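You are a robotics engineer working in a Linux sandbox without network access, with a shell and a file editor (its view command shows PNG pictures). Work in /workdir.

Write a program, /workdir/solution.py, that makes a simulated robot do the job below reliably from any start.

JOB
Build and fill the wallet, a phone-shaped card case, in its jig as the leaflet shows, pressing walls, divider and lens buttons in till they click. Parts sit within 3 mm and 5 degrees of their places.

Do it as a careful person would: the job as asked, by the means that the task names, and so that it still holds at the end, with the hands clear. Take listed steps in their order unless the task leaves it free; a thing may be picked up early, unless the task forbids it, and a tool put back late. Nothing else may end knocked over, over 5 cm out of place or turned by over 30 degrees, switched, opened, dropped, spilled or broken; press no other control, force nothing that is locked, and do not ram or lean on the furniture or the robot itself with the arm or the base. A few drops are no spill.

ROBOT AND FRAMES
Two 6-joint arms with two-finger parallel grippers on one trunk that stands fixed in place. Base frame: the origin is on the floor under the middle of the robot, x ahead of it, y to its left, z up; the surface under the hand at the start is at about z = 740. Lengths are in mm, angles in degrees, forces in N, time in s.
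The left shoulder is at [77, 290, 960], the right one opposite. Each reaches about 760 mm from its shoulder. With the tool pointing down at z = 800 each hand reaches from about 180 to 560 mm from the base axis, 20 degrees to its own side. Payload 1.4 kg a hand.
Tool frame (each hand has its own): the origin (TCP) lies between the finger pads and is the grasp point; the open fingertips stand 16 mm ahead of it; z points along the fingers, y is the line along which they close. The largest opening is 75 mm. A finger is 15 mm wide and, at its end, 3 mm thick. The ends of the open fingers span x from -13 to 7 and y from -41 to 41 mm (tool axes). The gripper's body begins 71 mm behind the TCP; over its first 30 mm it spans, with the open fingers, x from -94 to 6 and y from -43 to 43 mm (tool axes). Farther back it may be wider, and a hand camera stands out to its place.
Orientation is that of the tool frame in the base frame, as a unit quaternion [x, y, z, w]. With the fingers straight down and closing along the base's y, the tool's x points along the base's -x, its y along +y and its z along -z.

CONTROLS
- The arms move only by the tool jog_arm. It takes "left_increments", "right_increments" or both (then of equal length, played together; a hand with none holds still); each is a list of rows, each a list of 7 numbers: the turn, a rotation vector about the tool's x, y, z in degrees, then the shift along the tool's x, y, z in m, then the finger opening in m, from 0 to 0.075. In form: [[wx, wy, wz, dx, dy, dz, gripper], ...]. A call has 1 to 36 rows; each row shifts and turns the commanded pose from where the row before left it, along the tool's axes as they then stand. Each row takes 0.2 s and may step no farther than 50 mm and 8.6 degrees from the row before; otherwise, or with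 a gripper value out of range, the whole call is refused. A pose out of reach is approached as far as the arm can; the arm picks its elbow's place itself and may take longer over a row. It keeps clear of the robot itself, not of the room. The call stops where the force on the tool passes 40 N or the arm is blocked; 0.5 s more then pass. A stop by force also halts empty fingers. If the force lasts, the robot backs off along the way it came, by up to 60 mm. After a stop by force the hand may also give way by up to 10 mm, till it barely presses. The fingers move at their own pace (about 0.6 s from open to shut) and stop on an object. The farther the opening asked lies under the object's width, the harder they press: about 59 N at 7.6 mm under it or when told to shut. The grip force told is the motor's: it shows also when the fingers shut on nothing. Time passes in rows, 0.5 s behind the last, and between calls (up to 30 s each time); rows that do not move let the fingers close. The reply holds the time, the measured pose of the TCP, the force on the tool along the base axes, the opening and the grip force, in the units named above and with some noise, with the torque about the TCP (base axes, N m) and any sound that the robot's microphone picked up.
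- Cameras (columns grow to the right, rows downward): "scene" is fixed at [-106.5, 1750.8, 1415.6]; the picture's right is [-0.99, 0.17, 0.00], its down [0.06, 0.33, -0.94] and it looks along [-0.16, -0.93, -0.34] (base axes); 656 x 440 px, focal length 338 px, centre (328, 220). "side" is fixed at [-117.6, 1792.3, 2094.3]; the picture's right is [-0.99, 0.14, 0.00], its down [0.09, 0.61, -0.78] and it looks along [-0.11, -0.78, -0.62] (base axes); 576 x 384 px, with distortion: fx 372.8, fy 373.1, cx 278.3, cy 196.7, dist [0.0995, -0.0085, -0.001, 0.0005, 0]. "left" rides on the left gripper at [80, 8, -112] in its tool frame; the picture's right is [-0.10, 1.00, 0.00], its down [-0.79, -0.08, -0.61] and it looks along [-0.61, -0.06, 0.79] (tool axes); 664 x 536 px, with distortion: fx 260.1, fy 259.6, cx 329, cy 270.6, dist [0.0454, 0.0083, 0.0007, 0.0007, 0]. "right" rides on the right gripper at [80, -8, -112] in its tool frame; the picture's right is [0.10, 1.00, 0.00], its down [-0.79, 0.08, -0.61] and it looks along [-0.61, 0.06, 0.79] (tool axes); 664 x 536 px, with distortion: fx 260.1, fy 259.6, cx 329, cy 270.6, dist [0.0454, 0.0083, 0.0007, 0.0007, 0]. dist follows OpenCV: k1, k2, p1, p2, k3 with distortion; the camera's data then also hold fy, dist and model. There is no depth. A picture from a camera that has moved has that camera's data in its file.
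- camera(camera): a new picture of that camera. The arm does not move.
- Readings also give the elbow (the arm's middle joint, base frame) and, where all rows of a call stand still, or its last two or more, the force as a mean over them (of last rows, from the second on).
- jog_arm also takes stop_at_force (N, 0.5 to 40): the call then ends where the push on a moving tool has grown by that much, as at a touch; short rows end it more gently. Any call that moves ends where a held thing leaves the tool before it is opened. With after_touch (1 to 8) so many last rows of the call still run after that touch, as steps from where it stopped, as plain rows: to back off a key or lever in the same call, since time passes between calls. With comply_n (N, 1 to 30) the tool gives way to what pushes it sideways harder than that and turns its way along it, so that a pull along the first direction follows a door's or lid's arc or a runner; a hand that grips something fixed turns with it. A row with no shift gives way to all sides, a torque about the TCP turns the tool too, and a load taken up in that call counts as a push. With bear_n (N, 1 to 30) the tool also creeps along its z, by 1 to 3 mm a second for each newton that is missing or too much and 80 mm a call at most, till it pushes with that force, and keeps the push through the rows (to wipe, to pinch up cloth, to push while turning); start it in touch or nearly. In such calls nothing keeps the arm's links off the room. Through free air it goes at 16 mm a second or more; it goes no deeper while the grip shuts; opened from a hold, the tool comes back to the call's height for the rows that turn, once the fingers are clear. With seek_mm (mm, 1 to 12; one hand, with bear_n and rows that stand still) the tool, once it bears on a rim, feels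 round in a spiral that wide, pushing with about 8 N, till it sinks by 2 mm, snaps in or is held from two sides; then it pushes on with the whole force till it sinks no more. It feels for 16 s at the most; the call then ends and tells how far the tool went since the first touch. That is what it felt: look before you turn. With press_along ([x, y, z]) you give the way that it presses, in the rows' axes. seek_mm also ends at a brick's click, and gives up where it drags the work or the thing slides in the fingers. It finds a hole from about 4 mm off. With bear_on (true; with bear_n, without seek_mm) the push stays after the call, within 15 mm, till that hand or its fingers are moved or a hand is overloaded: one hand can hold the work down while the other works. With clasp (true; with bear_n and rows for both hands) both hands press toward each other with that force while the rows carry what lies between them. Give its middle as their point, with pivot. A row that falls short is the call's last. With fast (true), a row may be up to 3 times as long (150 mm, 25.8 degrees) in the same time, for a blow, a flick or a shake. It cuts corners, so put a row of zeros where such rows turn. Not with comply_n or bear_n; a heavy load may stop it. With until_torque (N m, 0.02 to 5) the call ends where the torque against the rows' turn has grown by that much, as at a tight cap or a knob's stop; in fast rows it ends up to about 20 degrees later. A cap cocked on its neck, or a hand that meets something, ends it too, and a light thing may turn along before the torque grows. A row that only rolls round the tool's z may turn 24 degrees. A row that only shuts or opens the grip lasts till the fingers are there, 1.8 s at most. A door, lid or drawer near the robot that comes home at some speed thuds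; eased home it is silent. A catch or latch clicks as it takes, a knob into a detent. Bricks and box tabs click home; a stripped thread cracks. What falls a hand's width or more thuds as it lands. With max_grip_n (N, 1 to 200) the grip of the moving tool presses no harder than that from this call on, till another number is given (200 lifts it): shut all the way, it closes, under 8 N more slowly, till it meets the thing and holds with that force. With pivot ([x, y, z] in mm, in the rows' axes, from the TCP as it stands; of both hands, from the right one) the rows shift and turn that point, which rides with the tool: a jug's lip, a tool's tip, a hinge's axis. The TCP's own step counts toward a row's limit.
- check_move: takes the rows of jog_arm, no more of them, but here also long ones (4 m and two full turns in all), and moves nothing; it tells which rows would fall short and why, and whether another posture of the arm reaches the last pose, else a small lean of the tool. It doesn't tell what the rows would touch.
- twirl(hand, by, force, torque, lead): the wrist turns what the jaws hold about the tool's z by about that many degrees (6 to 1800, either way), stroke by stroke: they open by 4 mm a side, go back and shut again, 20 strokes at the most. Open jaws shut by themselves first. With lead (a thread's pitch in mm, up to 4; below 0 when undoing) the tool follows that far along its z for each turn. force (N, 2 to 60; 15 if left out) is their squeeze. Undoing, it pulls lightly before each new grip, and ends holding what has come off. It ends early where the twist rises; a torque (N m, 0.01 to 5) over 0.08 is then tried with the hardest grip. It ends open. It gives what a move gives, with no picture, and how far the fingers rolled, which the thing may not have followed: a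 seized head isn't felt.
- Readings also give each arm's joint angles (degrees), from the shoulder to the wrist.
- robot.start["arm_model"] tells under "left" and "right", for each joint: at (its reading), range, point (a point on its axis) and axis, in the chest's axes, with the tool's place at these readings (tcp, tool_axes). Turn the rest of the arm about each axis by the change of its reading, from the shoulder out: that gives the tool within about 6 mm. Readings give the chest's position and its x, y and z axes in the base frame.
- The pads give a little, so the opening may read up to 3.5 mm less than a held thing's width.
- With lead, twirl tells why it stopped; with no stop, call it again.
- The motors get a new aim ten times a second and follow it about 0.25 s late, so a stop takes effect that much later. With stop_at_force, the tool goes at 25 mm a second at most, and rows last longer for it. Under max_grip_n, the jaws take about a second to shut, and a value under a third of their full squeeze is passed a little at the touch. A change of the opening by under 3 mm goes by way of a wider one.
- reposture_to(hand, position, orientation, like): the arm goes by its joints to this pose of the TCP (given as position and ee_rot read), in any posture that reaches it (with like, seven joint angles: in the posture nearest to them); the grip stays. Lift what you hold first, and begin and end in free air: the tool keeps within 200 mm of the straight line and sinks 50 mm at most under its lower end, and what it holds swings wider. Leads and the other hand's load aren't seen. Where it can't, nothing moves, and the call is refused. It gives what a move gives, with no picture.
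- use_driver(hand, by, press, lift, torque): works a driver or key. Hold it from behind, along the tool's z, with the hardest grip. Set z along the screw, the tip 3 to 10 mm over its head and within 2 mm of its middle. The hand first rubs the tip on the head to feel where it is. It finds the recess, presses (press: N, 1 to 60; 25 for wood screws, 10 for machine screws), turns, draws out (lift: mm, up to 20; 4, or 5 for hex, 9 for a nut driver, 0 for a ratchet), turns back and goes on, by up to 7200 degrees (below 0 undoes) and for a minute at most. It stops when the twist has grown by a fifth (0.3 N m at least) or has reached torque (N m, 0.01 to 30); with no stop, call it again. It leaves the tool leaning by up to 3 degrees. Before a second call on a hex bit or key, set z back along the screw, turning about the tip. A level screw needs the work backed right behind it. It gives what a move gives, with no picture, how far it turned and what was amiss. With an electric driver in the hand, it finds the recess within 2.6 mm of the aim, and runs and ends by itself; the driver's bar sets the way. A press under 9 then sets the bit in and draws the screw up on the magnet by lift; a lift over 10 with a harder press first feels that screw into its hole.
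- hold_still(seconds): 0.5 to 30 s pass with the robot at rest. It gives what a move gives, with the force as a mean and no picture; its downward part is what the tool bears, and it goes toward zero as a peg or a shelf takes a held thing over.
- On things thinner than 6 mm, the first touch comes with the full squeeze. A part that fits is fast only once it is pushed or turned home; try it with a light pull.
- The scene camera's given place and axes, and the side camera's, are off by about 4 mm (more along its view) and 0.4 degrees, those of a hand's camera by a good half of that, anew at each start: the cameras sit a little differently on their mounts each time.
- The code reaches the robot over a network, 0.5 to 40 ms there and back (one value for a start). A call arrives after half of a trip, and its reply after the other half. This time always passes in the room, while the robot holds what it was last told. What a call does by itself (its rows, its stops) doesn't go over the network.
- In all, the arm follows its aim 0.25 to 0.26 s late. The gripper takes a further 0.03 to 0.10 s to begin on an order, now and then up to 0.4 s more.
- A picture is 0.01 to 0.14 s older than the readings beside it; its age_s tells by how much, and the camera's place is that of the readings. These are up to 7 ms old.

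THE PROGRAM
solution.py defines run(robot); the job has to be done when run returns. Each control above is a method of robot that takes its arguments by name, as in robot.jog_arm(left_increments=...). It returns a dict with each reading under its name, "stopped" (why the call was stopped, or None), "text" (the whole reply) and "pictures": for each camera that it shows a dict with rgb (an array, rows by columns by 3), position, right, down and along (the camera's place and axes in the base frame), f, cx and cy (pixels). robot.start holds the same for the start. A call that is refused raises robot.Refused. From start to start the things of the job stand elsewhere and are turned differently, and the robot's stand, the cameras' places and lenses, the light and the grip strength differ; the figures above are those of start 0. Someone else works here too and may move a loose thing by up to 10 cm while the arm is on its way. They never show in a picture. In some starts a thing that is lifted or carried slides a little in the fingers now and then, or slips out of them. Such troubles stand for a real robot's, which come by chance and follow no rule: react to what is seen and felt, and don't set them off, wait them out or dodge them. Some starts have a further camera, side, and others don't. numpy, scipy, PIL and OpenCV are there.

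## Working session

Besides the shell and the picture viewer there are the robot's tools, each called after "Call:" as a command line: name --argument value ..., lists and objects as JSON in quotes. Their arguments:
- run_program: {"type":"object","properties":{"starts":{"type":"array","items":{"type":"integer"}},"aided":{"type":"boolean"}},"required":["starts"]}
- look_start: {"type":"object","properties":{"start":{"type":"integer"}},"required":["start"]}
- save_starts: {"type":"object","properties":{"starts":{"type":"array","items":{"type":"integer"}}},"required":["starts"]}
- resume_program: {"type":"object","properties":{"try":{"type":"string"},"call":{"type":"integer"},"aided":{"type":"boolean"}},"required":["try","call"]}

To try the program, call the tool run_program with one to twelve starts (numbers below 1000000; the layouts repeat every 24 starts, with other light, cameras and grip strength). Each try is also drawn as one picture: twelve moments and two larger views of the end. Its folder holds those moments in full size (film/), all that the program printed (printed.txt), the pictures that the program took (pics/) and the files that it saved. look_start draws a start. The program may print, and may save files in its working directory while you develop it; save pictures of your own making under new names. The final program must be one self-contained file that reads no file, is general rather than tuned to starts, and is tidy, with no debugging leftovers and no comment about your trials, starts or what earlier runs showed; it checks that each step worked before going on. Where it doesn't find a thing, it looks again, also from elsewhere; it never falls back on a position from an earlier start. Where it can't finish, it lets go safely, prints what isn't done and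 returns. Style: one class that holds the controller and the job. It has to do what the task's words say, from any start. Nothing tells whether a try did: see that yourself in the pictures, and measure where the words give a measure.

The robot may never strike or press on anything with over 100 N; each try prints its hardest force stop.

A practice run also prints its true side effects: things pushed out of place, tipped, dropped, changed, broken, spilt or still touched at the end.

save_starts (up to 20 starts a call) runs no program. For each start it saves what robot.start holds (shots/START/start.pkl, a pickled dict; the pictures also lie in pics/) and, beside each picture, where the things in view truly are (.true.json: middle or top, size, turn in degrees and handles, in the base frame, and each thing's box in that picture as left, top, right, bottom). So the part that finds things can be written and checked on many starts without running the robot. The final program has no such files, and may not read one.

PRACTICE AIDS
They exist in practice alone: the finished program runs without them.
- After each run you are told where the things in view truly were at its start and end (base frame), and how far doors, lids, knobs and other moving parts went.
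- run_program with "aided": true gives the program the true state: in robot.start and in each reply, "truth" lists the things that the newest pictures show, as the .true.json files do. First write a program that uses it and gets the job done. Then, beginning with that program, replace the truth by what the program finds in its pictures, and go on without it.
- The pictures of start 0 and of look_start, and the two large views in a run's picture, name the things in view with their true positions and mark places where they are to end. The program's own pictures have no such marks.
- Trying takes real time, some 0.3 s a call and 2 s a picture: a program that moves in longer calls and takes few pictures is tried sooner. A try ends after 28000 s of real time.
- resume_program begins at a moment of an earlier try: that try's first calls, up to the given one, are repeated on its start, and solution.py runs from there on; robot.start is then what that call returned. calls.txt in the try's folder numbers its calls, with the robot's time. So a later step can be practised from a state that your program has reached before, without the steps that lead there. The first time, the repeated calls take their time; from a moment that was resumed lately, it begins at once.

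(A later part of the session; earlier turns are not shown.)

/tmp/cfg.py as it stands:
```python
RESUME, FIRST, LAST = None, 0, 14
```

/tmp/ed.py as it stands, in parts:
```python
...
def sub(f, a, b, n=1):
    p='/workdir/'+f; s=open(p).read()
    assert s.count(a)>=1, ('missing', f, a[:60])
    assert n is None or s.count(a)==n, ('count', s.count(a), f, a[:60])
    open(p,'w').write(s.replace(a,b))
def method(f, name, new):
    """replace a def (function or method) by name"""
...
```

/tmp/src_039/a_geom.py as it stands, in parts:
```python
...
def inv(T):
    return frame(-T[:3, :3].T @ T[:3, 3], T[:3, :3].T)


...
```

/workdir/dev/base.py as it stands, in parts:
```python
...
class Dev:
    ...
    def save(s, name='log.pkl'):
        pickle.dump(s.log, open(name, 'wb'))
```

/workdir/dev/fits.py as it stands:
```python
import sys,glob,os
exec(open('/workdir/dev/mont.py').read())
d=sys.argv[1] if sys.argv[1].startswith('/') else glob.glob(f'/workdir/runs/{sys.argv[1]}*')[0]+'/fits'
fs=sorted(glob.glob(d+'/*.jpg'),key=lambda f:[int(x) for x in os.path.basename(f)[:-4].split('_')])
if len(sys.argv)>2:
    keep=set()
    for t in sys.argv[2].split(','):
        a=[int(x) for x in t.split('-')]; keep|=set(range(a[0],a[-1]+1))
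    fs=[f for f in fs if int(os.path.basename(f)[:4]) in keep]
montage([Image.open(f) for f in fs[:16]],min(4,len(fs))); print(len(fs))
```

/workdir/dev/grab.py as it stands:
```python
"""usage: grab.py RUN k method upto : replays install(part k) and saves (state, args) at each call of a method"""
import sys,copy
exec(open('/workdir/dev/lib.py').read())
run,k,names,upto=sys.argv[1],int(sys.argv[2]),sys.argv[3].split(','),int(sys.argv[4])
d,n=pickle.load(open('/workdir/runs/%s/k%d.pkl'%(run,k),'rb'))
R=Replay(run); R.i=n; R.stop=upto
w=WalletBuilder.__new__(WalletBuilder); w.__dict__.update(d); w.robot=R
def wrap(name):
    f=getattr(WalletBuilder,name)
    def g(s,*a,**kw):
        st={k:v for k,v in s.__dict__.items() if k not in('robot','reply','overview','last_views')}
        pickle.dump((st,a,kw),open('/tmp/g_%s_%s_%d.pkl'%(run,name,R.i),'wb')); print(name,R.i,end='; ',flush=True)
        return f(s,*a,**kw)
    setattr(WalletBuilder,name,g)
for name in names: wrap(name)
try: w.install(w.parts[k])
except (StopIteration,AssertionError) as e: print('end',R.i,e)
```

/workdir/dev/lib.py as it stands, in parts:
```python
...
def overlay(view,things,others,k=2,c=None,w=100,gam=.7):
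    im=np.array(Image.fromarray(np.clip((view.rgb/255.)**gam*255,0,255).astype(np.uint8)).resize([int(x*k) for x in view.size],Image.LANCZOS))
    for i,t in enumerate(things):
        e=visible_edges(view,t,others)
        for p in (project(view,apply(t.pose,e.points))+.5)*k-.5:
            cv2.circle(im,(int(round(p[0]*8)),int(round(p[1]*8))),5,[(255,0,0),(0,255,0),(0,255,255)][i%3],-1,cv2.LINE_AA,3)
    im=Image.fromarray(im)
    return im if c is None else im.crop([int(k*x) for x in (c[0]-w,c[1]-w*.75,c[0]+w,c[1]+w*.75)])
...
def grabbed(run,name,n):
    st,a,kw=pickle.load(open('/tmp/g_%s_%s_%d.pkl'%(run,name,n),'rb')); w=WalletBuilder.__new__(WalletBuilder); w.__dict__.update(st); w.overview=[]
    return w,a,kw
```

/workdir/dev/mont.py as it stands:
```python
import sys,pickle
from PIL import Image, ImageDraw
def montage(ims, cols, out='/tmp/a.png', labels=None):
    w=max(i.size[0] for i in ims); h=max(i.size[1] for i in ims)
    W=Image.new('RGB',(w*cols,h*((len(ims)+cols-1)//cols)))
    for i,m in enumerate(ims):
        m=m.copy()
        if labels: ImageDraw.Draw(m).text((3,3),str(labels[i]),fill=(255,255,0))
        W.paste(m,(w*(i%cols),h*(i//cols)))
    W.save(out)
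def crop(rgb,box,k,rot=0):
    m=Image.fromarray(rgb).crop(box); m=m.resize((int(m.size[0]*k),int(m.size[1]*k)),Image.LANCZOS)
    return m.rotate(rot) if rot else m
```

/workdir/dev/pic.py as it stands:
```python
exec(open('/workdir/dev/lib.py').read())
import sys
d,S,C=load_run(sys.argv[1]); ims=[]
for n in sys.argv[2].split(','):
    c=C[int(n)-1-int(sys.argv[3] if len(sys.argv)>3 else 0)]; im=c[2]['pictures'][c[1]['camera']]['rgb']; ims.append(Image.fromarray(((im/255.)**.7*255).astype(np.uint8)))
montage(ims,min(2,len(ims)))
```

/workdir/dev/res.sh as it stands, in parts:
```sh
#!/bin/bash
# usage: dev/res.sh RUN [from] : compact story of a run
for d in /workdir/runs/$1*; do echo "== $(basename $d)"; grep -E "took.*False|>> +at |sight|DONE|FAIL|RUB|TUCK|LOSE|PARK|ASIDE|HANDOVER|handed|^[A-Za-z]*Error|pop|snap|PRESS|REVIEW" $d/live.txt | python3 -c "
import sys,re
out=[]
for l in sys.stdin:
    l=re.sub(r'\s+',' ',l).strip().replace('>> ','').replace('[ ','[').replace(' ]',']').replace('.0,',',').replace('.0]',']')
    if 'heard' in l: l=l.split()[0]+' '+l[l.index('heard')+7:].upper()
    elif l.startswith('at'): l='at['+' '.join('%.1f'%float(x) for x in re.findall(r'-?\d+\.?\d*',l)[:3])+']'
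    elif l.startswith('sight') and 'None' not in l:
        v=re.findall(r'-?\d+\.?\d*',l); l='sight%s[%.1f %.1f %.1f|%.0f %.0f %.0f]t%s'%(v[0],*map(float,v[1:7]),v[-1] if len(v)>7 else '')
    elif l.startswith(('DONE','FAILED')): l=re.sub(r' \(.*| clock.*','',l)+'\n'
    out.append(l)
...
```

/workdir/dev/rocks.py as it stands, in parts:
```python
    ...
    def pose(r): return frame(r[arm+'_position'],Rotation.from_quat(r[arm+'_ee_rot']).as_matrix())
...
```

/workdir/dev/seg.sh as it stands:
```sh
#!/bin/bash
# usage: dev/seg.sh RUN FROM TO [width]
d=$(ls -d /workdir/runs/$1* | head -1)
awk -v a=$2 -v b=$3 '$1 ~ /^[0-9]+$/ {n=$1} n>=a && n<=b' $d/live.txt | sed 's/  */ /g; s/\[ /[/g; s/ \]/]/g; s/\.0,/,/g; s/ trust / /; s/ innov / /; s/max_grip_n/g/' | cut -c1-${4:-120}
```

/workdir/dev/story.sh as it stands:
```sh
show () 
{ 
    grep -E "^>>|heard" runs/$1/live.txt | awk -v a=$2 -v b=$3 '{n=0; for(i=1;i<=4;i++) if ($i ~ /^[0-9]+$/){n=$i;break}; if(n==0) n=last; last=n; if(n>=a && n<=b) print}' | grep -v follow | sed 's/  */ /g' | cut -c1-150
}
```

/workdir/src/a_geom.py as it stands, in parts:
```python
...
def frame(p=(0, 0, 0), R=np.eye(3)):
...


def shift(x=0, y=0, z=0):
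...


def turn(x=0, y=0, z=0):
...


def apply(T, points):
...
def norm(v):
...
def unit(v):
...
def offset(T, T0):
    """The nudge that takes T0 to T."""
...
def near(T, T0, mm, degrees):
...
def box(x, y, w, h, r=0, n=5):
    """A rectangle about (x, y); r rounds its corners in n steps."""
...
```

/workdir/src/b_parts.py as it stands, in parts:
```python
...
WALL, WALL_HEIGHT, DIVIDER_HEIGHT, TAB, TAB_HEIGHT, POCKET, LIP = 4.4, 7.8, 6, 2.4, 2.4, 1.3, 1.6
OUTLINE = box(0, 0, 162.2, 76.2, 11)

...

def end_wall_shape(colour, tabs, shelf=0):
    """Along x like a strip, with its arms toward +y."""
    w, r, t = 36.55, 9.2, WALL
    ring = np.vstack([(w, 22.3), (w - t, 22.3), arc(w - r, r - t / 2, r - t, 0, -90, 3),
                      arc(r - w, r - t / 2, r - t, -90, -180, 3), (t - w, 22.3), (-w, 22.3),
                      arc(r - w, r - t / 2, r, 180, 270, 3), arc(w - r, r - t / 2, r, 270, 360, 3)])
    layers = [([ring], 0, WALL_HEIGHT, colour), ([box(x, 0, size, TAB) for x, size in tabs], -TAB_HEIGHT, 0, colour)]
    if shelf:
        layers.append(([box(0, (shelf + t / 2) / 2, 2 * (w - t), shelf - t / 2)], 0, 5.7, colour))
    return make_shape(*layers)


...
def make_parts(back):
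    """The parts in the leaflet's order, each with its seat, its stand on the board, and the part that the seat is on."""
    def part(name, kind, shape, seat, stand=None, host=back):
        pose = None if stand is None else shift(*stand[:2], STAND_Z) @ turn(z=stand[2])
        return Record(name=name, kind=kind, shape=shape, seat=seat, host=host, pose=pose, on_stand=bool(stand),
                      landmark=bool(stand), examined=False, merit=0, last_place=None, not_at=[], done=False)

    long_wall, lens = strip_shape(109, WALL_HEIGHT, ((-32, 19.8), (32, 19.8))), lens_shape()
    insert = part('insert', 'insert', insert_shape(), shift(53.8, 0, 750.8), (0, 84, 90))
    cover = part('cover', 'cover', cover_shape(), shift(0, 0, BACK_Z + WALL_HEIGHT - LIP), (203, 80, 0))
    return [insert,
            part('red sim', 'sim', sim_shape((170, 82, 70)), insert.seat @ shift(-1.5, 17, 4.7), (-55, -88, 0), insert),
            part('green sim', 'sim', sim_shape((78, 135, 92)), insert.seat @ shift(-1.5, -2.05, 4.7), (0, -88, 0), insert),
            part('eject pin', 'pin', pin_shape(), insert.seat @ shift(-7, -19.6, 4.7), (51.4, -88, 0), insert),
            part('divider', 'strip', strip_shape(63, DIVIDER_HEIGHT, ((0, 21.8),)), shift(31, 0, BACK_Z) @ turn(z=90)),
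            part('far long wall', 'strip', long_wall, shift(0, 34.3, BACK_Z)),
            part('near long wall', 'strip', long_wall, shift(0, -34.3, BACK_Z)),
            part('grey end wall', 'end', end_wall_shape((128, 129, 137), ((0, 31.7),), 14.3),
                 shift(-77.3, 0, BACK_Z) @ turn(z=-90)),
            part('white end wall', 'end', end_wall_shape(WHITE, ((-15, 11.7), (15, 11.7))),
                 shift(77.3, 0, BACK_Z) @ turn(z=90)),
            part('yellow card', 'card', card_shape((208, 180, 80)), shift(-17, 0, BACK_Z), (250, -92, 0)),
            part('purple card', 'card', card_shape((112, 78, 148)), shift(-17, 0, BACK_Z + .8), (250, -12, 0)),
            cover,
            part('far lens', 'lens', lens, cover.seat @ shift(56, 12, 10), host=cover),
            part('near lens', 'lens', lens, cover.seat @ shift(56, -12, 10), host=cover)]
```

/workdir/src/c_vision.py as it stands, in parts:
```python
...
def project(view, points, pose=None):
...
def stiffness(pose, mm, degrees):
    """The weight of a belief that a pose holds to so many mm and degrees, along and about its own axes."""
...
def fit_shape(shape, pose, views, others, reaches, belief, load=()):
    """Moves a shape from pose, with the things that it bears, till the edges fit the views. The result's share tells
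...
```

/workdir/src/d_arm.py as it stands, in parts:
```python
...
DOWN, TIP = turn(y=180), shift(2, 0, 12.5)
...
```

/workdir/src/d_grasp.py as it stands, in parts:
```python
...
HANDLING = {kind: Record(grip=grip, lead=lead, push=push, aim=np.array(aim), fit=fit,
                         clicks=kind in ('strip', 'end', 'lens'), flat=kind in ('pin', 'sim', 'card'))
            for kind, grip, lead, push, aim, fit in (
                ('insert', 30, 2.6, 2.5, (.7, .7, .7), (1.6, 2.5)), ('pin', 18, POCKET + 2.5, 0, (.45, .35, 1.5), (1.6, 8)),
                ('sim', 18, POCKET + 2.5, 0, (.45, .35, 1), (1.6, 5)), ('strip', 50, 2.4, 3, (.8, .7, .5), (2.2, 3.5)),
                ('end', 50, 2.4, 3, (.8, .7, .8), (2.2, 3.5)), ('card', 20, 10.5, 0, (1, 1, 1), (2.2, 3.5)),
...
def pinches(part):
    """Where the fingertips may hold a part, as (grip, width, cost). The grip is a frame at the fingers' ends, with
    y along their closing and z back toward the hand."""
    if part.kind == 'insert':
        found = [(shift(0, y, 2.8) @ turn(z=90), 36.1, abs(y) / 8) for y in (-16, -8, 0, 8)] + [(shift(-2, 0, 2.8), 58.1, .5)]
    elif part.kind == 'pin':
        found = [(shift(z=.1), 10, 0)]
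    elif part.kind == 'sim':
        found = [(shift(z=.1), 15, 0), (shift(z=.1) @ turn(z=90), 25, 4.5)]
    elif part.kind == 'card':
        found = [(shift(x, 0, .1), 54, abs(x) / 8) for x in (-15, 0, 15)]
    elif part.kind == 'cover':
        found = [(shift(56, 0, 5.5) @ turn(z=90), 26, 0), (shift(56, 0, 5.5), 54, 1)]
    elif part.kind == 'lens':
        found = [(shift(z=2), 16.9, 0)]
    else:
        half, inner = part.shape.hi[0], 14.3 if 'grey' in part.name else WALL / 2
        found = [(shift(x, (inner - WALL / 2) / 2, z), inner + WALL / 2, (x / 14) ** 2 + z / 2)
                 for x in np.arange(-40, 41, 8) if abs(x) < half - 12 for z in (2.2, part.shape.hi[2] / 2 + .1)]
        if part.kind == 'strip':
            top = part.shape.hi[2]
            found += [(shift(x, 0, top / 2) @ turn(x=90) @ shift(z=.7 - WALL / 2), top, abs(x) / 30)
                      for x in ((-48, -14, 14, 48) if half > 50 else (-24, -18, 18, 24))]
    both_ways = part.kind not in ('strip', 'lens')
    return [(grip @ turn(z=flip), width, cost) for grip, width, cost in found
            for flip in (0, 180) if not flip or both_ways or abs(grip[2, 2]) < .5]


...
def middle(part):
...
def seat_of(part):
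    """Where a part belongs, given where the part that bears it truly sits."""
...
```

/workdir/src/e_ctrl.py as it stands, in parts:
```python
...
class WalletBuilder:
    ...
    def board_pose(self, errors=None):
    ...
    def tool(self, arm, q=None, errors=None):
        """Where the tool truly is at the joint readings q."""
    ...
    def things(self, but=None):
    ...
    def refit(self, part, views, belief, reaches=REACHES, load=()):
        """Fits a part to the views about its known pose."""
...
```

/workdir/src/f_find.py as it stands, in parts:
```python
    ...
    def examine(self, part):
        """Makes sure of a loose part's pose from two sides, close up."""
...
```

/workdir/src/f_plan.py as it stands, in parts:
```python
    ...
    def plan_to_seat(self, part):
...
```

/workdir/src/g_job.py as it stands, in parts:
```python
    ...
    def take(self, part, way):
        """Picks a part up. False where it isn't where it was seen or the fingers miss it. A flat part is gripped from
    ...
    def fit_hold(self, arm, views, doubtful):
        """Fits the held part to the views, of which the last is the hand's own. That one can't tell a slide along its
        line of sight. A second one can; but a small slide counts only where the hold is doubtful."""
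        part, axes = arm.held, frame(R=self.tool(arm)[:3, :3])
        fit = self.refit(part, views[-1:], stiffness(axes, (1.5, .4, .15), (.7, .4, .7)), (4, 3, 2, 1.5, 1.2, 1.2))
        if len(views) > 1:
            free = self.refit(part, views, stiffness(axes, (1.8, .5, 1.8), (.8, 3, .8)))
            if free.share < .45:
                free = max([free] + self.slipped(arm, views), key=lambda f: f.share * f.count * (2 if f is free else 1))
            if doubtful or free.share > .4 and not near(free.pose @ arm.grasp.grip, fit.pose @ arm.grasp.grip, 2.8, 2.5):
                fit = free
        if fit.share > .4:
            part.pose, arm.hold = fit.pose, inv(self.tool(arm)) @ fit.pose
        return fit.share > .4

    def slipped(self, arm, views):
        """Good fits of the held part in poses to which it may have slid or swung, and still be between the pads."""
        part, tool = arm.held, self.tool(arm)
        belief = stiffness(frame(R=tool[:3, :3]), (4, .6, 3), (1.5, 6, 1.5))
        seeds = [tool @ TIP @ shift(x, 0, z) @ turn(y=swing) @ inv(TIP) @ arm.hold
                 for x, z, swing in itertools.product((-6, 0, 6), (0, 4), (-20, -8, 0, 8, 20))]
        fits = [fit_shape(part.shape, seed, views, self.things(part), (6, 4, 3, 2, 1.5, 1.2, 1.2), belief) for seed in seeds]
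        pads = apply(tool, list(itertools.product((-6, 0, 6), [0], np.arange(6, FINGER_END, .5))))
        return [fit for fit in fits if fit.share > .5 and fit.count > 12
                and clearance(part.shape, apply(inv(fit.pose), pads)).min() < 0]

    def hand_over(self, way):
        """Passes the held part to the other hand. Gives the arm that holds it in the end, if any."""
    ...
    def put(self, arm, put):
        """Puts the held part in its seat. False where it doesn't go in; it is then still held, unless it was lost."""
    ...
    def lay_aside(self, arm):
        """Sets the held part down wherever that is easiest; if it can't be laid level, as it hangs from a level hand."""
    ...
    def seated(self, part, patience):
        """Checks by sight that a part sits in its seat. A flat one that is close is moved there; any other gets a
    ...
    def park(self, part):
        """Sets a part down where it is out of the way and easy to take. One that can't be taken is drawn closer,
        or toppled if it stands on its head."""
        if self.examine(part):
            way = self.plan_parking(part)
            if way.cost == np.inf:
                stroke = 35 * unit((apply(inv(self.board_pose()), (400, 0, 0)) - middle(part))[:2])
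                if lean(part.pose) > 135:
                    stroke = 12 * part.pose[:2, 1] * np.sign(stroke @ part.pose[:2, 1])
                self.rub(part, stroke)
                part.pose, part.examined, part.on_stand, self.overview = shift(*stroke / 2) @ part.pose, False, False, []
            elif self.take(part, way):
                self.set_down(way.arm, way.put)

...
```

```bash
cd /workdir; dev/seg.sh 039_start12 404 412 150; grep -E "measure|refit grey" runs/039_start12/live.txt | sed -n '/measure 411/,/measure 59/p' | cut -c1-130 | head -14; python3 dev/fits.py 039_start12 406,409-411,477-482
```

```text
404 jog l 1 {'g': 50} tip [-86.19 56.43 760.87] F [0.1 0.3 0.6] gap 15.7 51.3 
405 jog l 6 tip [-85.25 56.37 782.07] F [0.1 -0.2 0.] gap 15.7 50.5 
406 look l 0.77 [-1.03 0.17 -0.25 -0.09 0.02 0.13]
 refit grey end wall 1 share 0.40 n 27 moved [-1.05 0.56 -0.4 0.05 -0.04 0.13]
>> measure 406 True changed [1.2 -0.32 0.02 -0.1 0.04 -0.1]
>> took 406 True gap 15.7 [2.39 -0.32 -0.53 -0.1 1.98 -0.1]
407 jog l 25 tip [-72.99 2.65 778.38] F [0.5 0.5 1.5] gap 15.7 50.6 
408 jog r 17 tip [22.91 55.61 844.17] F [-2. -1.1 0.9] gap 9.9 0.0 
409 look r 0.80 [-0.01 -0.3 0.06 0.09 0.01 -0.05]
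410 look l 0.78 [0.88 0.97 0.38 0.36 -0.12 0.03]
 refit grey end wall 1 share 0.43 n 34 moved [0.05 -0.3 -0.06 -0.08 0. -0.12]
 refit grey end wall 2 share 0.41 n 102 moved [0.16 -0.64 -0.42 -1.24 -0.93 -0.32]
411 jog r 17 tip [340.83 -215.66 948.62] F [1.7 -0.3 0.1] gap 9.9 0.1 
>> measure 411 True True False changed [0.31 -0.05 0.01 0.02 0.08 0.12]
412 look l 0.78 [-0.33 0.24 0.17 0.05 0. 0.04]
 refit back 1 share 0.74 n 609 moved [0.08 0. 0.01 0. -0. -0.13]
>> follow 412 back [-0.34 -0.3 0.14]
>> measure 411 True True False changed [ 0.31 -0.05  0.01  0.02  0.08  0.12]
   refit grey end wall 1 share 0.40 n 32 moved [-0.13 -0.04 -0.02 -0.02 -0.04 -0.32]
   refit grey end wall 2 share 0.45 n 112 moved [-0.08  1.48 -0.84 -2.04 -0.7  -0.19]
>> measure 476 True True True changed [-1.41  0.12  1.08  0.71  2.04  0.03]
   refit grey end wall 1 share 0.44 n 34 moved [-0.01 -0.07 -0.01  0.08 -0.09 -0.03]
   refit grey end wall 2 share 0.46 n 116 moved [-0.01 -0.24 -0.02  0.22 -0.06 -0.01]
>> measure 535 True True True changed [ 0.25  0.02 -0.04  0.06 -0.22 -0.01]
   refit grey end wall 1 share 0.60 n 48 moved [-0.43  0.09 -0.06 -0.33 -0.14  0.08]
>> measure 597 True changed [ 0.42  0.1  -0.05  0.3  -0.13 -0.16]
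3
```

View /tmp/a.png

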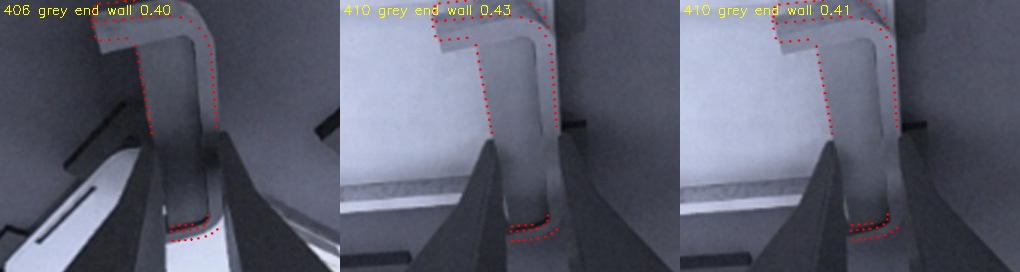

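```bash
cd /workdir; mkdir -p /tmp/cur && cp src/*.py /tmp/cur/ && cp /tmp/src_039/*.py src/ && timeout 300 python3 dev/grab.py 039_start12 7 fit_hold 477 2>&1 | tail -1; cp /tmp/cur/*.py src/; cat > /tmp/t.py <<'E'
exec(open('/workdir/dev/lib.py').read())
r='039_start12'
for n in (410,475):
    w,a,kw=grabbed(r,'fit_hold',n)
    arm,views,d=a; part=arm.held; tool=w.tool(arm)
    belief = stiffness(frame(R=tool[:3, :3]), (4, .6, 3), (1.5, 6, 1.5))
    res=[]
    for x,z,s in itertools.product((-6,0,6),(0,4),(-20,-8,0,8,20)):
        seed=tool @ TIP @ shift(x, 0, z) @ turn(y=s) @ inv(TIP) @ arm.hold
        f=fit_shape(part.shape, seed, views, w.things(part), (6, 4, 3, 2, 1.5, 1.2, 1.2), belief)
        res.append((f.share*f.count,f,(x,z,s)))
    res.sort(key=lambda r:-r[0])
    for sc,f,s in res[:5]: print(n,s,round(f.share,2),round(f.count),offset(inv(tool)@f.pose@arm.grasp.grip,arm.hold@arm.grasp.grip))
    if n==410:
        ims=[overlay(v,[t],w.things(part),k=3,c=project(v,middle(part)),w=80) for v in views for t in (part,res[0][1])]
        o=Image.new('RGB',(1920,360)); [o.paste(i,(480*k,0)) for k,i in enumerate(ims)]; o.save('/tmp/a.png')
E
python3 /tmp/t.py
```

```text
fit_hold 406; fit_hold 410; fit_hold 475; end 477 
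410 (0, 4, 0) 0.44 106 [ 0.57 -0.23  0.36  1.65  1.48  0.42]
410 (0, 0, -8) 0.43 107 [ 0.49 -0.27  0.26  1.83  1.19  0.48]
410 (-6, 4, 0) 0.43 98 [-1.76 -0.23  1.11  0.13  1.9   0.49]
410 (0, 0, 0) 0.42 92 [-0.19 -0.19  0.56  2.09  1.77  0.15]
410 (0, 0, 8) 0.42 91 [-0.2  -0.25  0.59  1.71  1.79  0.35]
475 (0, 0, 8) 0.53 137 [-0.22  0.26  0.31  7.18  1.76 -0.81]
475 (0, 0, 0) 0.52 131 [-0.19  0.31  0.3   7.13  1.71 -0.93]
475 (0, 4, 0) 0.43 107 [ 0.78 -0.04  0.73  0.48  2.06  0.68]
475 (6, 0, 0) 0.38 100 [2.85 0.02 0.15 1.84 1.69 0.3 ]
475 (-6, 4, 0) 0.39 94 [-6.8  -0.09  2.42 -0.56  2.21  0.65]
```

View /tmp/a.png

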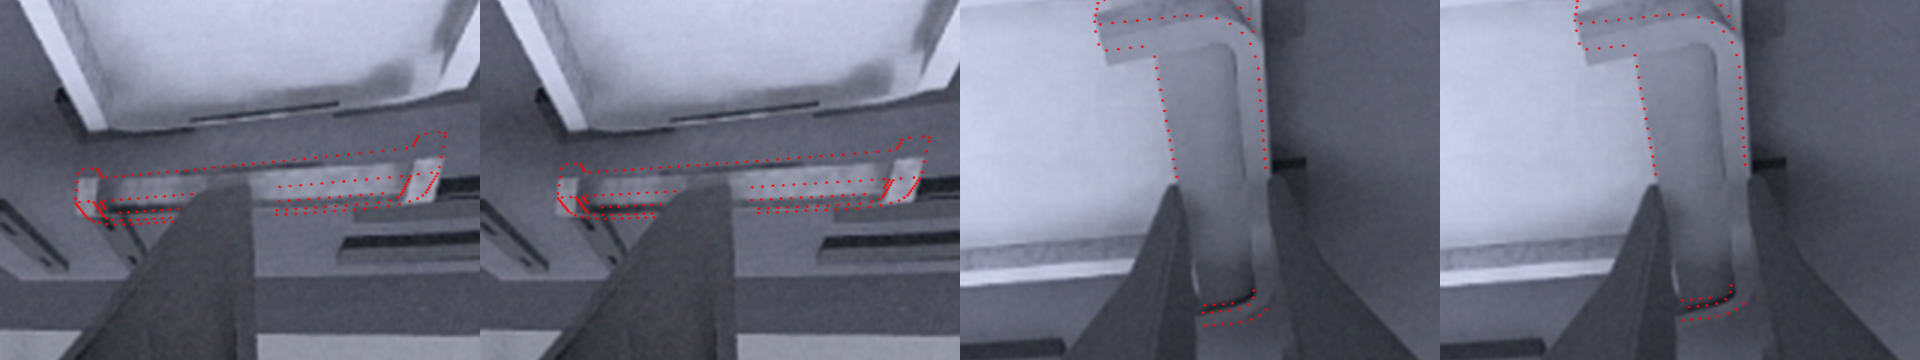

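```bash
cd /workdir; python3 - <<'E'
exec(open('/workdir/dev/ed.py').read())
sub('src/d_grasp.py','''        half, inner = part.shape.hi[0], 14.3 if 'grey' in part.name else WALL / 2
        found = [(shift(x, (inner - WALL / 2) / 2, z), inner + WALL / 2, (x / 14) ** 2 + z / 2)
                 for x in np.arange(-40, 41, 8) if abs(x) < half - 12 for z in (2.2, part.shape.hi[2] / 2 + .1)]
        if part.kind == 'strip':
            top = part.shape.hi[2]
''','''        half, (inner, top) = part.shape.hi[0], SHELF if 'grey' in part.name else (WALL / 2, part.shape.hi[2])
        found = [(shift(x, (inner - WALL / 2) / 2, z), inner + WALL / 2, (x / 14) ** 2 + z / 2)
                 for x in np.arange(-40, 41, 8) if abs(x) < half - 12 for z in (2.2, top / 2 + .1)]
        if part.kind == 'strip':
''')
sub('src/b_parts.py','OUTLINE = box(','SHELF = 14.3, 5.7    # how far the grey end wall\'s shelf reaches in, and its height\nOUTLINE = box(')
sub('src/b_parts.py','def end_wall_shape(colour, tabs, shelf=0):','def end_wall_shape(colour, tabs, shelf=False):')
sub('src/b_parts.py','[box(0, (shelf + t / 2) / 2, 2 * (w - t), shelf - t / 2)], 0, 5.7, colour','[box(0, (SHELF[0] + t / 2) / 2, 2 * (w - t), SHELF[0] - t / 2)], 0, SHELF[1], colour')
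sub('src/b_parts.py','((0, 31.7),), 14.3)','((0, 31.7),), shelf=True)')
sub('src/g_job.py','''        belief = stiffness(frame(R=tool[:3, :3]), (4, .6, 3), (1.5, 6, 1.5))
        seeds = [tool @ TIP @ shift(x, 0, z) @ turn(y=swing) @ inv(TIP) @ arm.hold
                 for x, z, swing in itertools.product((-6, 0, 6), (0, 4), (-20, -8, 0, 8, 20))]
''','''        belief = stiffness(frame(R=tool[:3, :3]), (4, .6, 3), (2.5, 6, 1.5))
        moves = [shift(x, 0, z) @ turn(y=swing) for x, z, swing in itertools.product((-6, 0, 6), (0, 4), (-20, -8, 0, 8, 20))]
        seeds = [tool @ TIP @ move @ inv(TIP) @ arm.hold for move in moves + [turn(x=-10), turn(x=10)]]
''')
sub('src/g_job.py','has slid or swung','has slid or swung') if False else None
sub('src/g_job.py','to which it may have slid or swung, and','to which it may have slid, swung or been cocked, and')
sub('src/g_job.py','''            if free.share < .45:
                free = max([free] + self.slipped(arm, views), key=lambda f: f.share * f.count * (2 if f is free else 1))''','''            if free.share < .5:
                free = max([free] + self.slipped(arm, views), key=lambda f: f.share * f.count * (1.8 if f is free else 1))''')
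sub('src/g_job.py','''One that can't be taken is drawn closer,
        or toppled if it stands on its head."""''','''One that can't be taken is drawn toward
        its seat, or toppled if it stands on its head."""''')
sub('src/g_job.py','''                stroke = 35 * unit((apply(inv(self.board_pose()), (400, 0, 0)) - middle(part))[:2])
''','''                stroke = (seat_of(part) - part.pose)[:2, 3]
                stroke *= 35 / max(35, norm(stroke))
''')
method('src/g_job.py','install','''    def bring(self, part):
        """Takes a part one stage toward its seat. True once it has been let go there."""
        way = self.plan_to_seat(part)
        if way.cost == np.inf:
            self.park(part)
        elif way.take.blockers + way.put.blockers:
            self.park((way.take.blockers + way.put.blockers)[0])
        elif self.take(part, way):
            arm = self.hand_over(way) if way.second else way.arm
            if arm and (arm is not way.arm) == bool(way.second) and self.put(arm, way.put):
                return True
            if arm and arm.held:
                self.lay_aside(arm)
        return False

    def install(self, part):
        """Brings a part to its seat, unless it has just fallen there, till it is heard or seen to sit."""
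        clicks, there = HANDLING[part.kind].clicks, False
        for attempt in range(10):
            if not self.examine(part):
                return False
            there = not (there or clicks) and near(part.pose, seat_of(part), 6, 12) or self.bring(part)
            part.done = there and (clicks or self.seated(part, attempt))
            if part.done:
                part.landmark = True
                return True
            part.examined = part.examined and not there
        return False
''')
E
grep -n "def install" -A16 src/g_job.py | head -30; cat > /tmp/t.py <<'E'
exec(open('/workdir/dev/lib.py').read())
r='039_start12'
for n in (410,475):
    w,a,kw=grabbed(r,'fit_hold',n)
    arm=a[0]; h=arm.hold
    print([(round(f.share,2),round(f.count)) for f in w.slipped(arm,a[1])])
    print(w.fit_hold(*a),offset(arm.hold@arm.grasp.grip,h@arm.grasp.grip))
E
python3 /tmp/t.py
```

```text
435:    def install(self, part):
436-        """Brings a part to its seat, unless it has just fallen there, till it is heard or seen to sit."""
437-        clicks, there = HANDLING[part.kind].clicks, False
438-        for attempt in range(10):
439-            if not self.examine(part):
440-                return False
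441-            there = not (there or clicks) and near(part.pose, seat_of(part), 6, 12) or self.bring(part)
442-            part.done = there and (clicks or self.seated(part, attempt))
443-            if part.done:
444-                part.landmark = True
445-                return True
446-            part.examined = part.examined and not there
447-        return False
448-
449-    def prepare(self):
450-        if not all(self.find_board(arm) for arm in self.arms):
451-            return False
[(np.float64(0.54), 115)]
True [ 0.31 -0.05  0.01  0.02  0.08  0.12]
[(np.float64(0.57), 124), (np.float64(0.55), 118), (np.float64(0.52), 134), (np.float64(0.51), 102)]
True [-1.41  0.12  1.08  0.71  2.04  0.03]
```

```bash
cd /workdir; cat > /tmp/t.py <<'E'
exec(open('/workdir/dev/lib.py').read())
r='039_start12'
for n in (410,475):
    w,a,kw=grabbed(r,'fit_hold',n)
    arm,views,d=a; part=arm.held; tool=w.tool(arm)
    belief = stiffness(frame(R=tool[:3, :3]), (4, 1, 3), (6, 6, 1.5))
    res=[]
    for z,s in itertools.product((-3,0,3),(-20,-14,-7,7,14,20)):
        seed=tool @ TIP @ shift(0, 0, z) @ turn(x=s) @ inv(TIP) @ arm.hold
        f=fit_shape(part.shape, seed, views, w.things(part), (6, 4, 3, 2, 1.5, 1.2, 1.2), belief)
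        res.append((f.share*f.count,f,(z,s)))
    res.sort(key=lambda r:-r[0])
    for sc,f,s in res[:4]: print(n,s,round(f.share,2),round(f.count),offset(inv(tool)@f.pose@arm.grasp.grip,arm.hold@arm.grasp.grip))
    f=w.refit(part, views, stiffness(frame(R=tool[:3, :3]), (1.8, .5, 1.8), (.8, 3, .8))); print(f.share,f.count)
E
python3 /tmp/t.py
```

```text
410 (-3, -7) 0.58 141 [ 0.15 -0.   -0.01 11.33  2.04 -1.6 ]
410 (0, 7) 0.55 116 [ 0.22 -0.09 -0.01 12.43  2.09 -1.75]
410 (-3, 7) 0.53 112 [ 0.17 -0.04  0.06 12.27  2.   -1.71]
410 (3, 20) 0.43 128 [ 0.42 -0.41  1.13 20.7   1.42 -2.74]
0.4129438381256706 102.14566383715648
475 (-3, -7) 0.61 132 [-0.09  0.09  0.28 10.56  1.94 -1.28]
475 (3, 20) 0.47 140 [ 0.01 -0.38  1.48 20.1   1.58 -1.94]
475 (-3, -14) 0.55 117 [-0.16  0.23  0.32  9.78  1.8  -1.23]
475 (0, -7) 0.53 113 [-0.16  0.21  0.29  9.87  1.76 -1.21]
0.4495384844412671 112.90209922368584
```

```bash
cd /workdir; python3 - <<'E'
exec(open('/workdir/dev/ed.py').read())
sub('src/g_job.py','''                free = max([free] + self.slipped(arm, views), key=lambda f: f.share * f.count * (1.8 if f is free else 1))''','''                bias = 1.2 if doubtful else 2
                free = max([free] + self.slipped(arm, views), key=lambda f: f.share * f.count * (bias if f is free else 1))''')
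sub('src/g_job.py','(4, .6, 3), (2.5, 6, 1.5))','(4, .6, 3), (3, 6, 1.5))')
E
cat > /tmp/t.py <<'E'
exec(open('/workdir/dev/lib.py').read())
r='039_start12'
for n in (475,):
    w,a,kw=grabbed(r,'fit_hold',n)
    arm=a[0]; h=arm.hold
    print(w.fit_hold(*a),offset(arm.hold@arm.grasp.grip,h@arm.grasp.grip))
E
python3 /tmp/t.py; dev/mk.sh dev/full.py /tmp/cfg.py; python3 -m pyflakes solution.py 2>/dev/null | head; rm -rf /tmp/src_040; cp -r src /tmp/src_040
```

```text
True [-0.14  0.35  0.28  8.14  1.8  -1.21]
2208 solution.py
```

Call:
run_program --starts '[15,2]' --aided true

```text
start 15: the program ran to its end; ended at 824 s after 429 calls; force stops 0; side effects: none; picture: runs/040_start15/film.png
truly, at the start (base frame, mm): sim pocket insert middle [459.0, -95.0, 759.0], turned 0.0 degrees; red sim card middle [287.0, -40.0, 756.0], turned -90.0 degrees; green sim card middle [287.0, -95.0, 756.0], turned -90.0 degrees; orange eject pin middle [287.0, -153.0, 757.0], turned -90.0 degrees; yellow travel card middle [283.0, -345.0, 756.0], turned -90.0 degrees; purple travel card middle [363.0, -345.0, 756.0], turned -90.0 degrees; blue wallet cover middle [455.0, -298.0, 761.0], turned -90.0 degrees; long wall strip middle [468.0, 19.0, 754.0], turned -114.0 degrees; long wall strip middle [340.0, 71.0, 757.0], turned -34.0 degrees; white end wall middle [197.0, -117.0, 744.0], turned 161.0 degrees; grey end wall middle [238.0, 23.0, 749.0], turned -58.0 degrees; divider strip middle [400.0, -53.0, 758.0], turned 124.0 degrees; black lens button middle [317.0, -94.0, 754.0], turned -3.0 degrees; black lens button middle [507.0, -76.0, 747.0], turned -37.0 degrees; slotted wallet back middle [375.0, -95.0, 751.0], turned -90.0 degrees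; wallet parts board middle [375.0, -95.0, 748.0], turned -90.0 degrees
truly, at the end (base frame, mm): sim pocket insert middle [375.0, -150.0, 754.0], turned -90.0 degrees; red sim card middle [392.0, -148.0, 756.0], turned -89.0 degrees; green sim card middle [373.0, -148.0, 756.0], turned -90.0 degrees; orange eject pin middle [355.0, -148.0, 757.0], turned -90.0 degrees; yellow travel card middle [283.0, -345.0, 756.0], turned -90.0 degrees; purple travel card middle [363.0, -345.0, 756.0], turned -90.0 degrees; blue wallet cover middle [455.0, -298.0, 761.0], turned -90.0 degrees; long wall strip middle [409.0, -96.0, 756.0], turned -90.0 degrees; long wall strip middle [340.0, -96.0, 756.0], turned -90.0 degrees; white end wall middle [197.0, -117.0, 744.0], turned 161.0 degrees; grey end wall middle [375.0, -28.0, 756.0], turned -90.0 degrees; divider strip middle [375.0, -127.0, 755.0], turned 90.0 degrees; black lens button middle [317.0, -94.0, 754.0], turned -3.0 degrees; black lens button middle [507.0, -76.0, 747.0], turned -37.0 degrees; wallet parts board middle [375.0, -95.0, 748.0], turned -90.0 degrees; slotted wallet back middle [375.0, -96.0, 751.0], turned -90.0 degrees
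Not done: white end wall, yellow card, purple card, cover, far lens, near lens
calls 429 real 822 s in calls 651 s

start 2: the program ran to its end; ended at 1680 s after 970 calls; force stops 0; side effects: none; picture: runs/040_start2/film.png
truly, at the start (base frame, mm): sim pocket insert middle [609.0, -95.0, 759.0], turned 0.0 degrees; red sim card middle [437.0, -40.0, 756.0], turned -90.0 degrees; green sim card middle [437.0, -95.0, 756.0], turned -90.0 degrees; orange eject pin middle [437.0, -153.0, 757.0], turned -90.0 degrees; yellow travel card middle [433.0, -345.0, 756.0], turned -90.0 degrees; purple travel card middle [513.0, -345.0, 756.0], turned -90.0 degrees; blue wallet cover middle [605.0, -298.0, 761.0], turned -90.0 degrees; long wall strip middle [435.0, 91.0, 758.0], turned 76.0 degrees; long wall strip middle [494.0, 242.0, 750.0], turned 51.0 degrees; white end wall middle [579.0, 146.0, 755.0], turned -179.0 degrees; grey end wall middle [353.0, -80.0, 744.0], turned 45.0 degrees; divider strip middle [659.0, -165.0, 749.0], turned -180.0 degrees; black lens button middle [481.0, -147.0, 755.0], turned -99.0 degrees; black lens button middle [607.0, 33.0, 754.0], turned 171.0 degrees; slotted wallet back middle [525.0, -95.0, 751.0], turned -90.0 degrees; wallet parts board middle [525.0, -95.0, 748.0], turned -90.0 degrees
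truly, at the end (base frame, mm): sim pocket insert middle [524.0, -149.0, 754.0], turned -90.0 degrees; yellow travel card middle [526.0, -78.0, 754.0], turned -91.0 degrees; purple travel card middle [525.0, -78.0, 755.0], turned -90.0 degrees; blue wallet cover middle [524.0, -95.0, 765.0], turned -90.0 degrees; long wall strip middle [490.0, -95.0, 756.0], turned 90.0 degrees; long wall strip middle [559.0, -95.0, 756.0], turned 90.0 degrees; white end wall middle [525.0, -162.0, 756.0], turned -90.0 degrees; grey end wall middle [525.0, -27.0, 756.0], turned -90.0 degrees; divider strip middle [525.0, -126.0, 755.0], turned 89.0 degrees; black lens button middle [512.0, -151.0, 771.0], turned -101.0 degrees; black lens button middle [536.0, -151.0, 771.0], turned 168.0 degrees; wallet parts board middle [525.0, -95.0, 748.0], turned -90.0 degrees; slotted wallet back middle [525.0, -95.0, 751.0], turned -90.0 degrees
The wallet is built and filled.
calls 970 real 1527 s in calls 1351 s
```

```bash
cd /workdir; dev/res.sh 040 2200; . dev/story.sh; show 040_start15 385 429 | tail -30
```

```text
== 040_start15
at[0.1 -0.5 -1.3] sight70[-0.2 -0.2 0.2|0 1 -0]t0 DONE 70 insert
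sight111[-0.0 0.5 0.1|1 -1 -0]t0 DONE 111 red sim
sight151[2.0 -0.2 0.9|-1 -4 -1]t4 TUCK 151 0 sight169[-0.4 -0.7 0.2|-0 1 -0]t0 DONE 169 green sim
sight201[-0.7 0.7 0.7|3 3 -0]t5 TUCK 201 1 sight221[-0.8 -0.5 0.7|-1 5 0]t5 TUCK 221 0 sight239[0.7 -0.5 -0.1|-2 -2 -0]t0 DONE 239 eject pin
at[-0.6 -0.6 -1.4] 267 SNAP 269 POP DONE 270 divider
PRESS 270 divider 277 SNAP at[-0.3 0.5 -1.6] 317 SNAP DONE 320 far long wall
at[-0.4 0.2 -1.3] 355 SNAP DONE 358 near long wall
387 SNAP DONE 390 grey end wall
LOSE 390 white end wall FAILED 428 white end wall
== 040_start2
PARK 37 near lens took 93 False gap 75.0 PARK 93 insert LOSE 132 insert at[0.6 -0.6 -1.9] sight172[0.5 -0.2 0.1|0 -1 -0]t0 DONE 172 insert
sight216[0.2 0.6 0.2|-0 -1 0]t0 DONE 216 red sim
sight253[-0.3 -0.8 0.9|-5 -1 0]t6 TUCK 253 1 sight270[-0.5 -0.6 0.1|-1 1 -0]t0 DONE 270 green sim
sight302[3.9 0.6 0.7|2 -7 -2]t8 TUCK 302 0 sight316[0.9 0.4 0.2|-2 -7 -2]t6 TUCK 316 0 sight329[0.5 0.6 -0.2|0 -1 2]t0 DONE 329 eject pin
HANDOVER 345 handed 369 left at[0.1 0.5 -0.5] at[0.5 0.3 -1.0] at[0.4 -0.8 -0.6] 417 SNAP 419 POP DONE 420 divider
PRESS 420 divider 428 SNAP HANDOVER 446 handed 463 right 476 SNAP DONE 481 far long wall
511 SNAP DONE 514 near long wall
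at[0.9 -0.1 -0.8] 546 SNAP DONE 549 grey end wall
PARK 554 white end wall at[-0.2 0.3 -1.0] 608 SNAP DONE 611 white end wall
sight642[0.6 1.1 -0.2|-0 -0 -1]t0 DONE 642 yellow card
sight674[0.5 0.1 0.3|-0 0 0]t0 DONE 674 purple card
REVIEW 674 PRESS 674 white end wall PRESS 682 grey end wall PRESS 694 near long wall PRESS 702 far long wall PRESS 712 divider sight727[-0.4 -0.6 0.3|-1 0 -0]t0 sight733[-0.5 -0.6 0.1|-3 1 -0]t0 sight739[-0.3 0.2 -0.1|-3 -2 -1]t0 at[0.6 -0.6 -1.1] sight768[0.5 -0.6 -0.2|-0 -0 -0]t0 DONE 768 cover
at[-2.0 0.4 -0.7] at[-1.6 -0.1 -0.7] 805 POP 819 SNAP DONE 822 far lens
PRESS 822 white end wall PRESS 829 grey end wall PRESS 841 near long wall PRESS 850 far long wall PRESS 858 far lens 863 SNAP, POP PRESS 865 white end wall 872 SNAP 898 POP at[-0.5 -0.3 -2.2] 900 SNAP DONE 903 near lens
PRESS 903 white end wall 910 SNAP REVIEW 912 PRESS 912 white end wall PRESS 921 grey end wall PRESS 931 near long wall PRESS 941 far long wall PRESS 950 near lens PRESS 958 far lens 963 POP 964 SNAP sight969[0.9 -0.7 0.0|-0 -0 -1]t0
387 jog r 5 tip [-70.18 2.33 760.63] F [ 0.6 -0.2 3.5] gap 15.3 52.3 heard: snap
>> DONE 390 grey end wall ([375.0, -28.0, 756.0], -90.0, 0) clock 690.5
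>> find 390 white end wall NONE
>> LOSE 390 white end wall
>> find 390 white end wall NONE
>> find 408 white end wall 8 0.24/0.44 lean 3 [ 61. 4. 766.] ([197.0, -117.0, 744.0], 161.0, 6)
>> find 412 white end wall 2 0.25/0.70 lean 5 [ -7. -23. 766.] ([197.0, -117.0, 744.0], 161.0, 6)
>> find 412 white end wall 8 0.19/0.43 lean 1 [257. -76. 752.] ([197.0, -117.0, 744.0], 161.0, 6)
>> find 416 white end wall 2 0.16/0.64 lean 4 [257. -76. 751.] ([197.0, -117.0, 744.0], 161.0, 6)
>> find 416 white end wall 8 0.17/0.49 lean 5 [ -8. 22. 759.] ([197.0, -117.0, 744.0], 161.0, 6)
>> find 420 white end wall 2 0.42/0.51 lean 6 [ -2. 25. 754.] ([197.0, -117.0, 744.0], 161.0, 6)
>> find 420 white end wall 8 0.14/0.44 lean 175 [-24. 18. 769.] ([197.0, -117.0, 744.0], 161.0, 6)
>> find 424 white end wall 2 0.46/0.45 lean 175 [-21. 17. 776.] ([197.0, -117.0, 744.0], 161.0, 6)
>> find 424 white end wall 8 0.13/0.48 lean 3 [-30. -25. 757.] ([197.0, -117.0, 744.0], 161.0, 6)
>> find 428 white end wall 2 0.43/0.39 lean 10 [-13. -21. 765.] ([197.0, -117.0, 744.0], 161.0, 6)
>> FAILED 428 white end wall ([197.0, -117.0, 744.0], 161.0, 6) clock 817.9
```

```bash
cd /workdir; grep -E ">> find" runs/040_start15/live.txt | head -9 | cut -c1-150; dev/seg.sh 040_start15 388 409 110 | grep -v refit | head -30; python3 dev/pic.py 040_start15 $(grep -E "^(39[0-9]|40[0-8]) look" runs/040_start15/live.txt | cut -d' ' -f1 | paste -sd,)
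```

```text
>> find 35 grey end wall 8 0.90/0.69 lean 11 [-118. -137.  749.] ([238.0, 23.0, 749.0], -58.0, 11)
>> find 35 white end wall 8 0.84/0.66 lean 7 [  22. -178.  744.] ([197.0, -117.0, 744.0], 161.0, 6)
>> find 35 far long wall 8 0.90/0.94 lean 28 [-114.   96.  754.] ([468.0, 19.0, 754.0], -114.0, 0)
>> find 35 near long wall 8 0.83/0.74 lean 6 [-166.  -35.  757.] ([340.0, 71.0, 757.0], -34.0, 5)
>> find 35 divider 8 0.48/0.70 lean 1 [-42.  25. 758.] ([400.0, -53.0, 758.0], 124.0, 0)
>> find 35 far lens 8 0.83/0.67 lean 23 [-19. 132. 747.] ([507.0, -76.0, 747.0], -37.0, 27)
>> find 35 near lens 8 0.72/0.79 lean 3 [ -1. -58. 754.] ([317.0, -94.0, 754.0], -3.0, 0)
>> find 243 divider 2 0.55/0.86 lean 1 [-42.  25. 758.] ([399.0, -53.0, 758.0], 124.0, 0)
>> find 284 far long wall 2 0.96/0.89 lean 21 [-113.   95.  754.] ([468.0, 19.0, 754.0], -114.0, 0)
388 jog r 2 tip [-70.51 2.11 761.62] F [-2.8 -1.4 -0.4] gap 15.3 51.4 
389 jog r 1 tip [-70.22 2.4 761.53] F [-3. -1.5 0.4] gap 25.4 0.1 
390 jog r 7 tip [-70.49 2.7 785.29] F [0. 0.2 -1.6] gap 25.4 0.0 
>> DONE 390 grey end wall ([375, -28, 756.0], -90, 0) clock 690.5
KEEP k8 390
>> find 390 white end wall NONE
>> LOSE 390 white end wall
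>> find 390 white end wall NONE
391 jog r 15 tip [-54.23 -84.36 891.01] F [1.9 2.1 0.5] gap 10.5 0.1 
392 look r 0.84 [-1.13 -0.52 -0.17 -0.27 0.03 0.05]
393 jog r 19 tip [241.69 -104.49 949.76] F [1.6 0.1 1.] gap 10.5 0.1 
394 jog l 10 tip [-279.44 -102.08 895.84] F [-0.9 0.6 -0.6] gap 9.2 0.1 
395 look l 0.71 [0.73 1.8 0.36 0.4 -0.3 0.04]
396 jog l 14 tip [-323.62 73.2 887.47] F [-2.5 -0.9 -0.4] gap 9.2 0.1 
397 look l 0.69 [0.92 -1.29 -0.2 -0.19 -0.07 -0.18]
398 jog l 9 tip [-195.42 1.63 860.95] F [0.3 -0.6 0.5] gap 9.2 0.1 
399 look l 0.73 [-0.61 0.48 0.2 0.17 0.2 -0.02]
400 jog l 17 tip [-437.5 -119.9 948.35] F [1.3 -0.9 1.6] gap 9.2 0.0 
401 jog r 15 tip [128.57 -83.14 889.47] F [-0.3 0. 0.3] gap 10.5 0.2 
402 look r 0.77 [-1.32 1.78 0.85 0.36 0.4 -0.05]
403 jog r 13 tip [319.33 -125.86 889.54] F [0.4 -1.9 -0.3] gap 10.5 0.0 
404 look r 0.77 [-2.99 0.28 -0.09 0.2 0.47 -0.05]
405 jog r 10 tip [318.98 55.09 887.03] F [-1.9 1.1 -0.8] gap 10.5 0.0 
406 look r 0.90 [0.08 0.84 1.45 0.3 0.22 -0.08]
407 jog r 10 tip [129.45 76.03 888.18] F [-2.3 0.4 -0.1] gap 10.5 0.0 
408 look r 0.76 [0.46 -0.12 0.5 -0.02 -0.31 0.04]
>> find 408 white end wall 8 0.24/0.44 lean 3 [61. 4. 766.] ([197, -117, 744.0], 161, 6)
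409 jog r 9 tip [103.26 6.99 805.] F [1.7 0.2 -0.5] gap 10.5 0.0 
```

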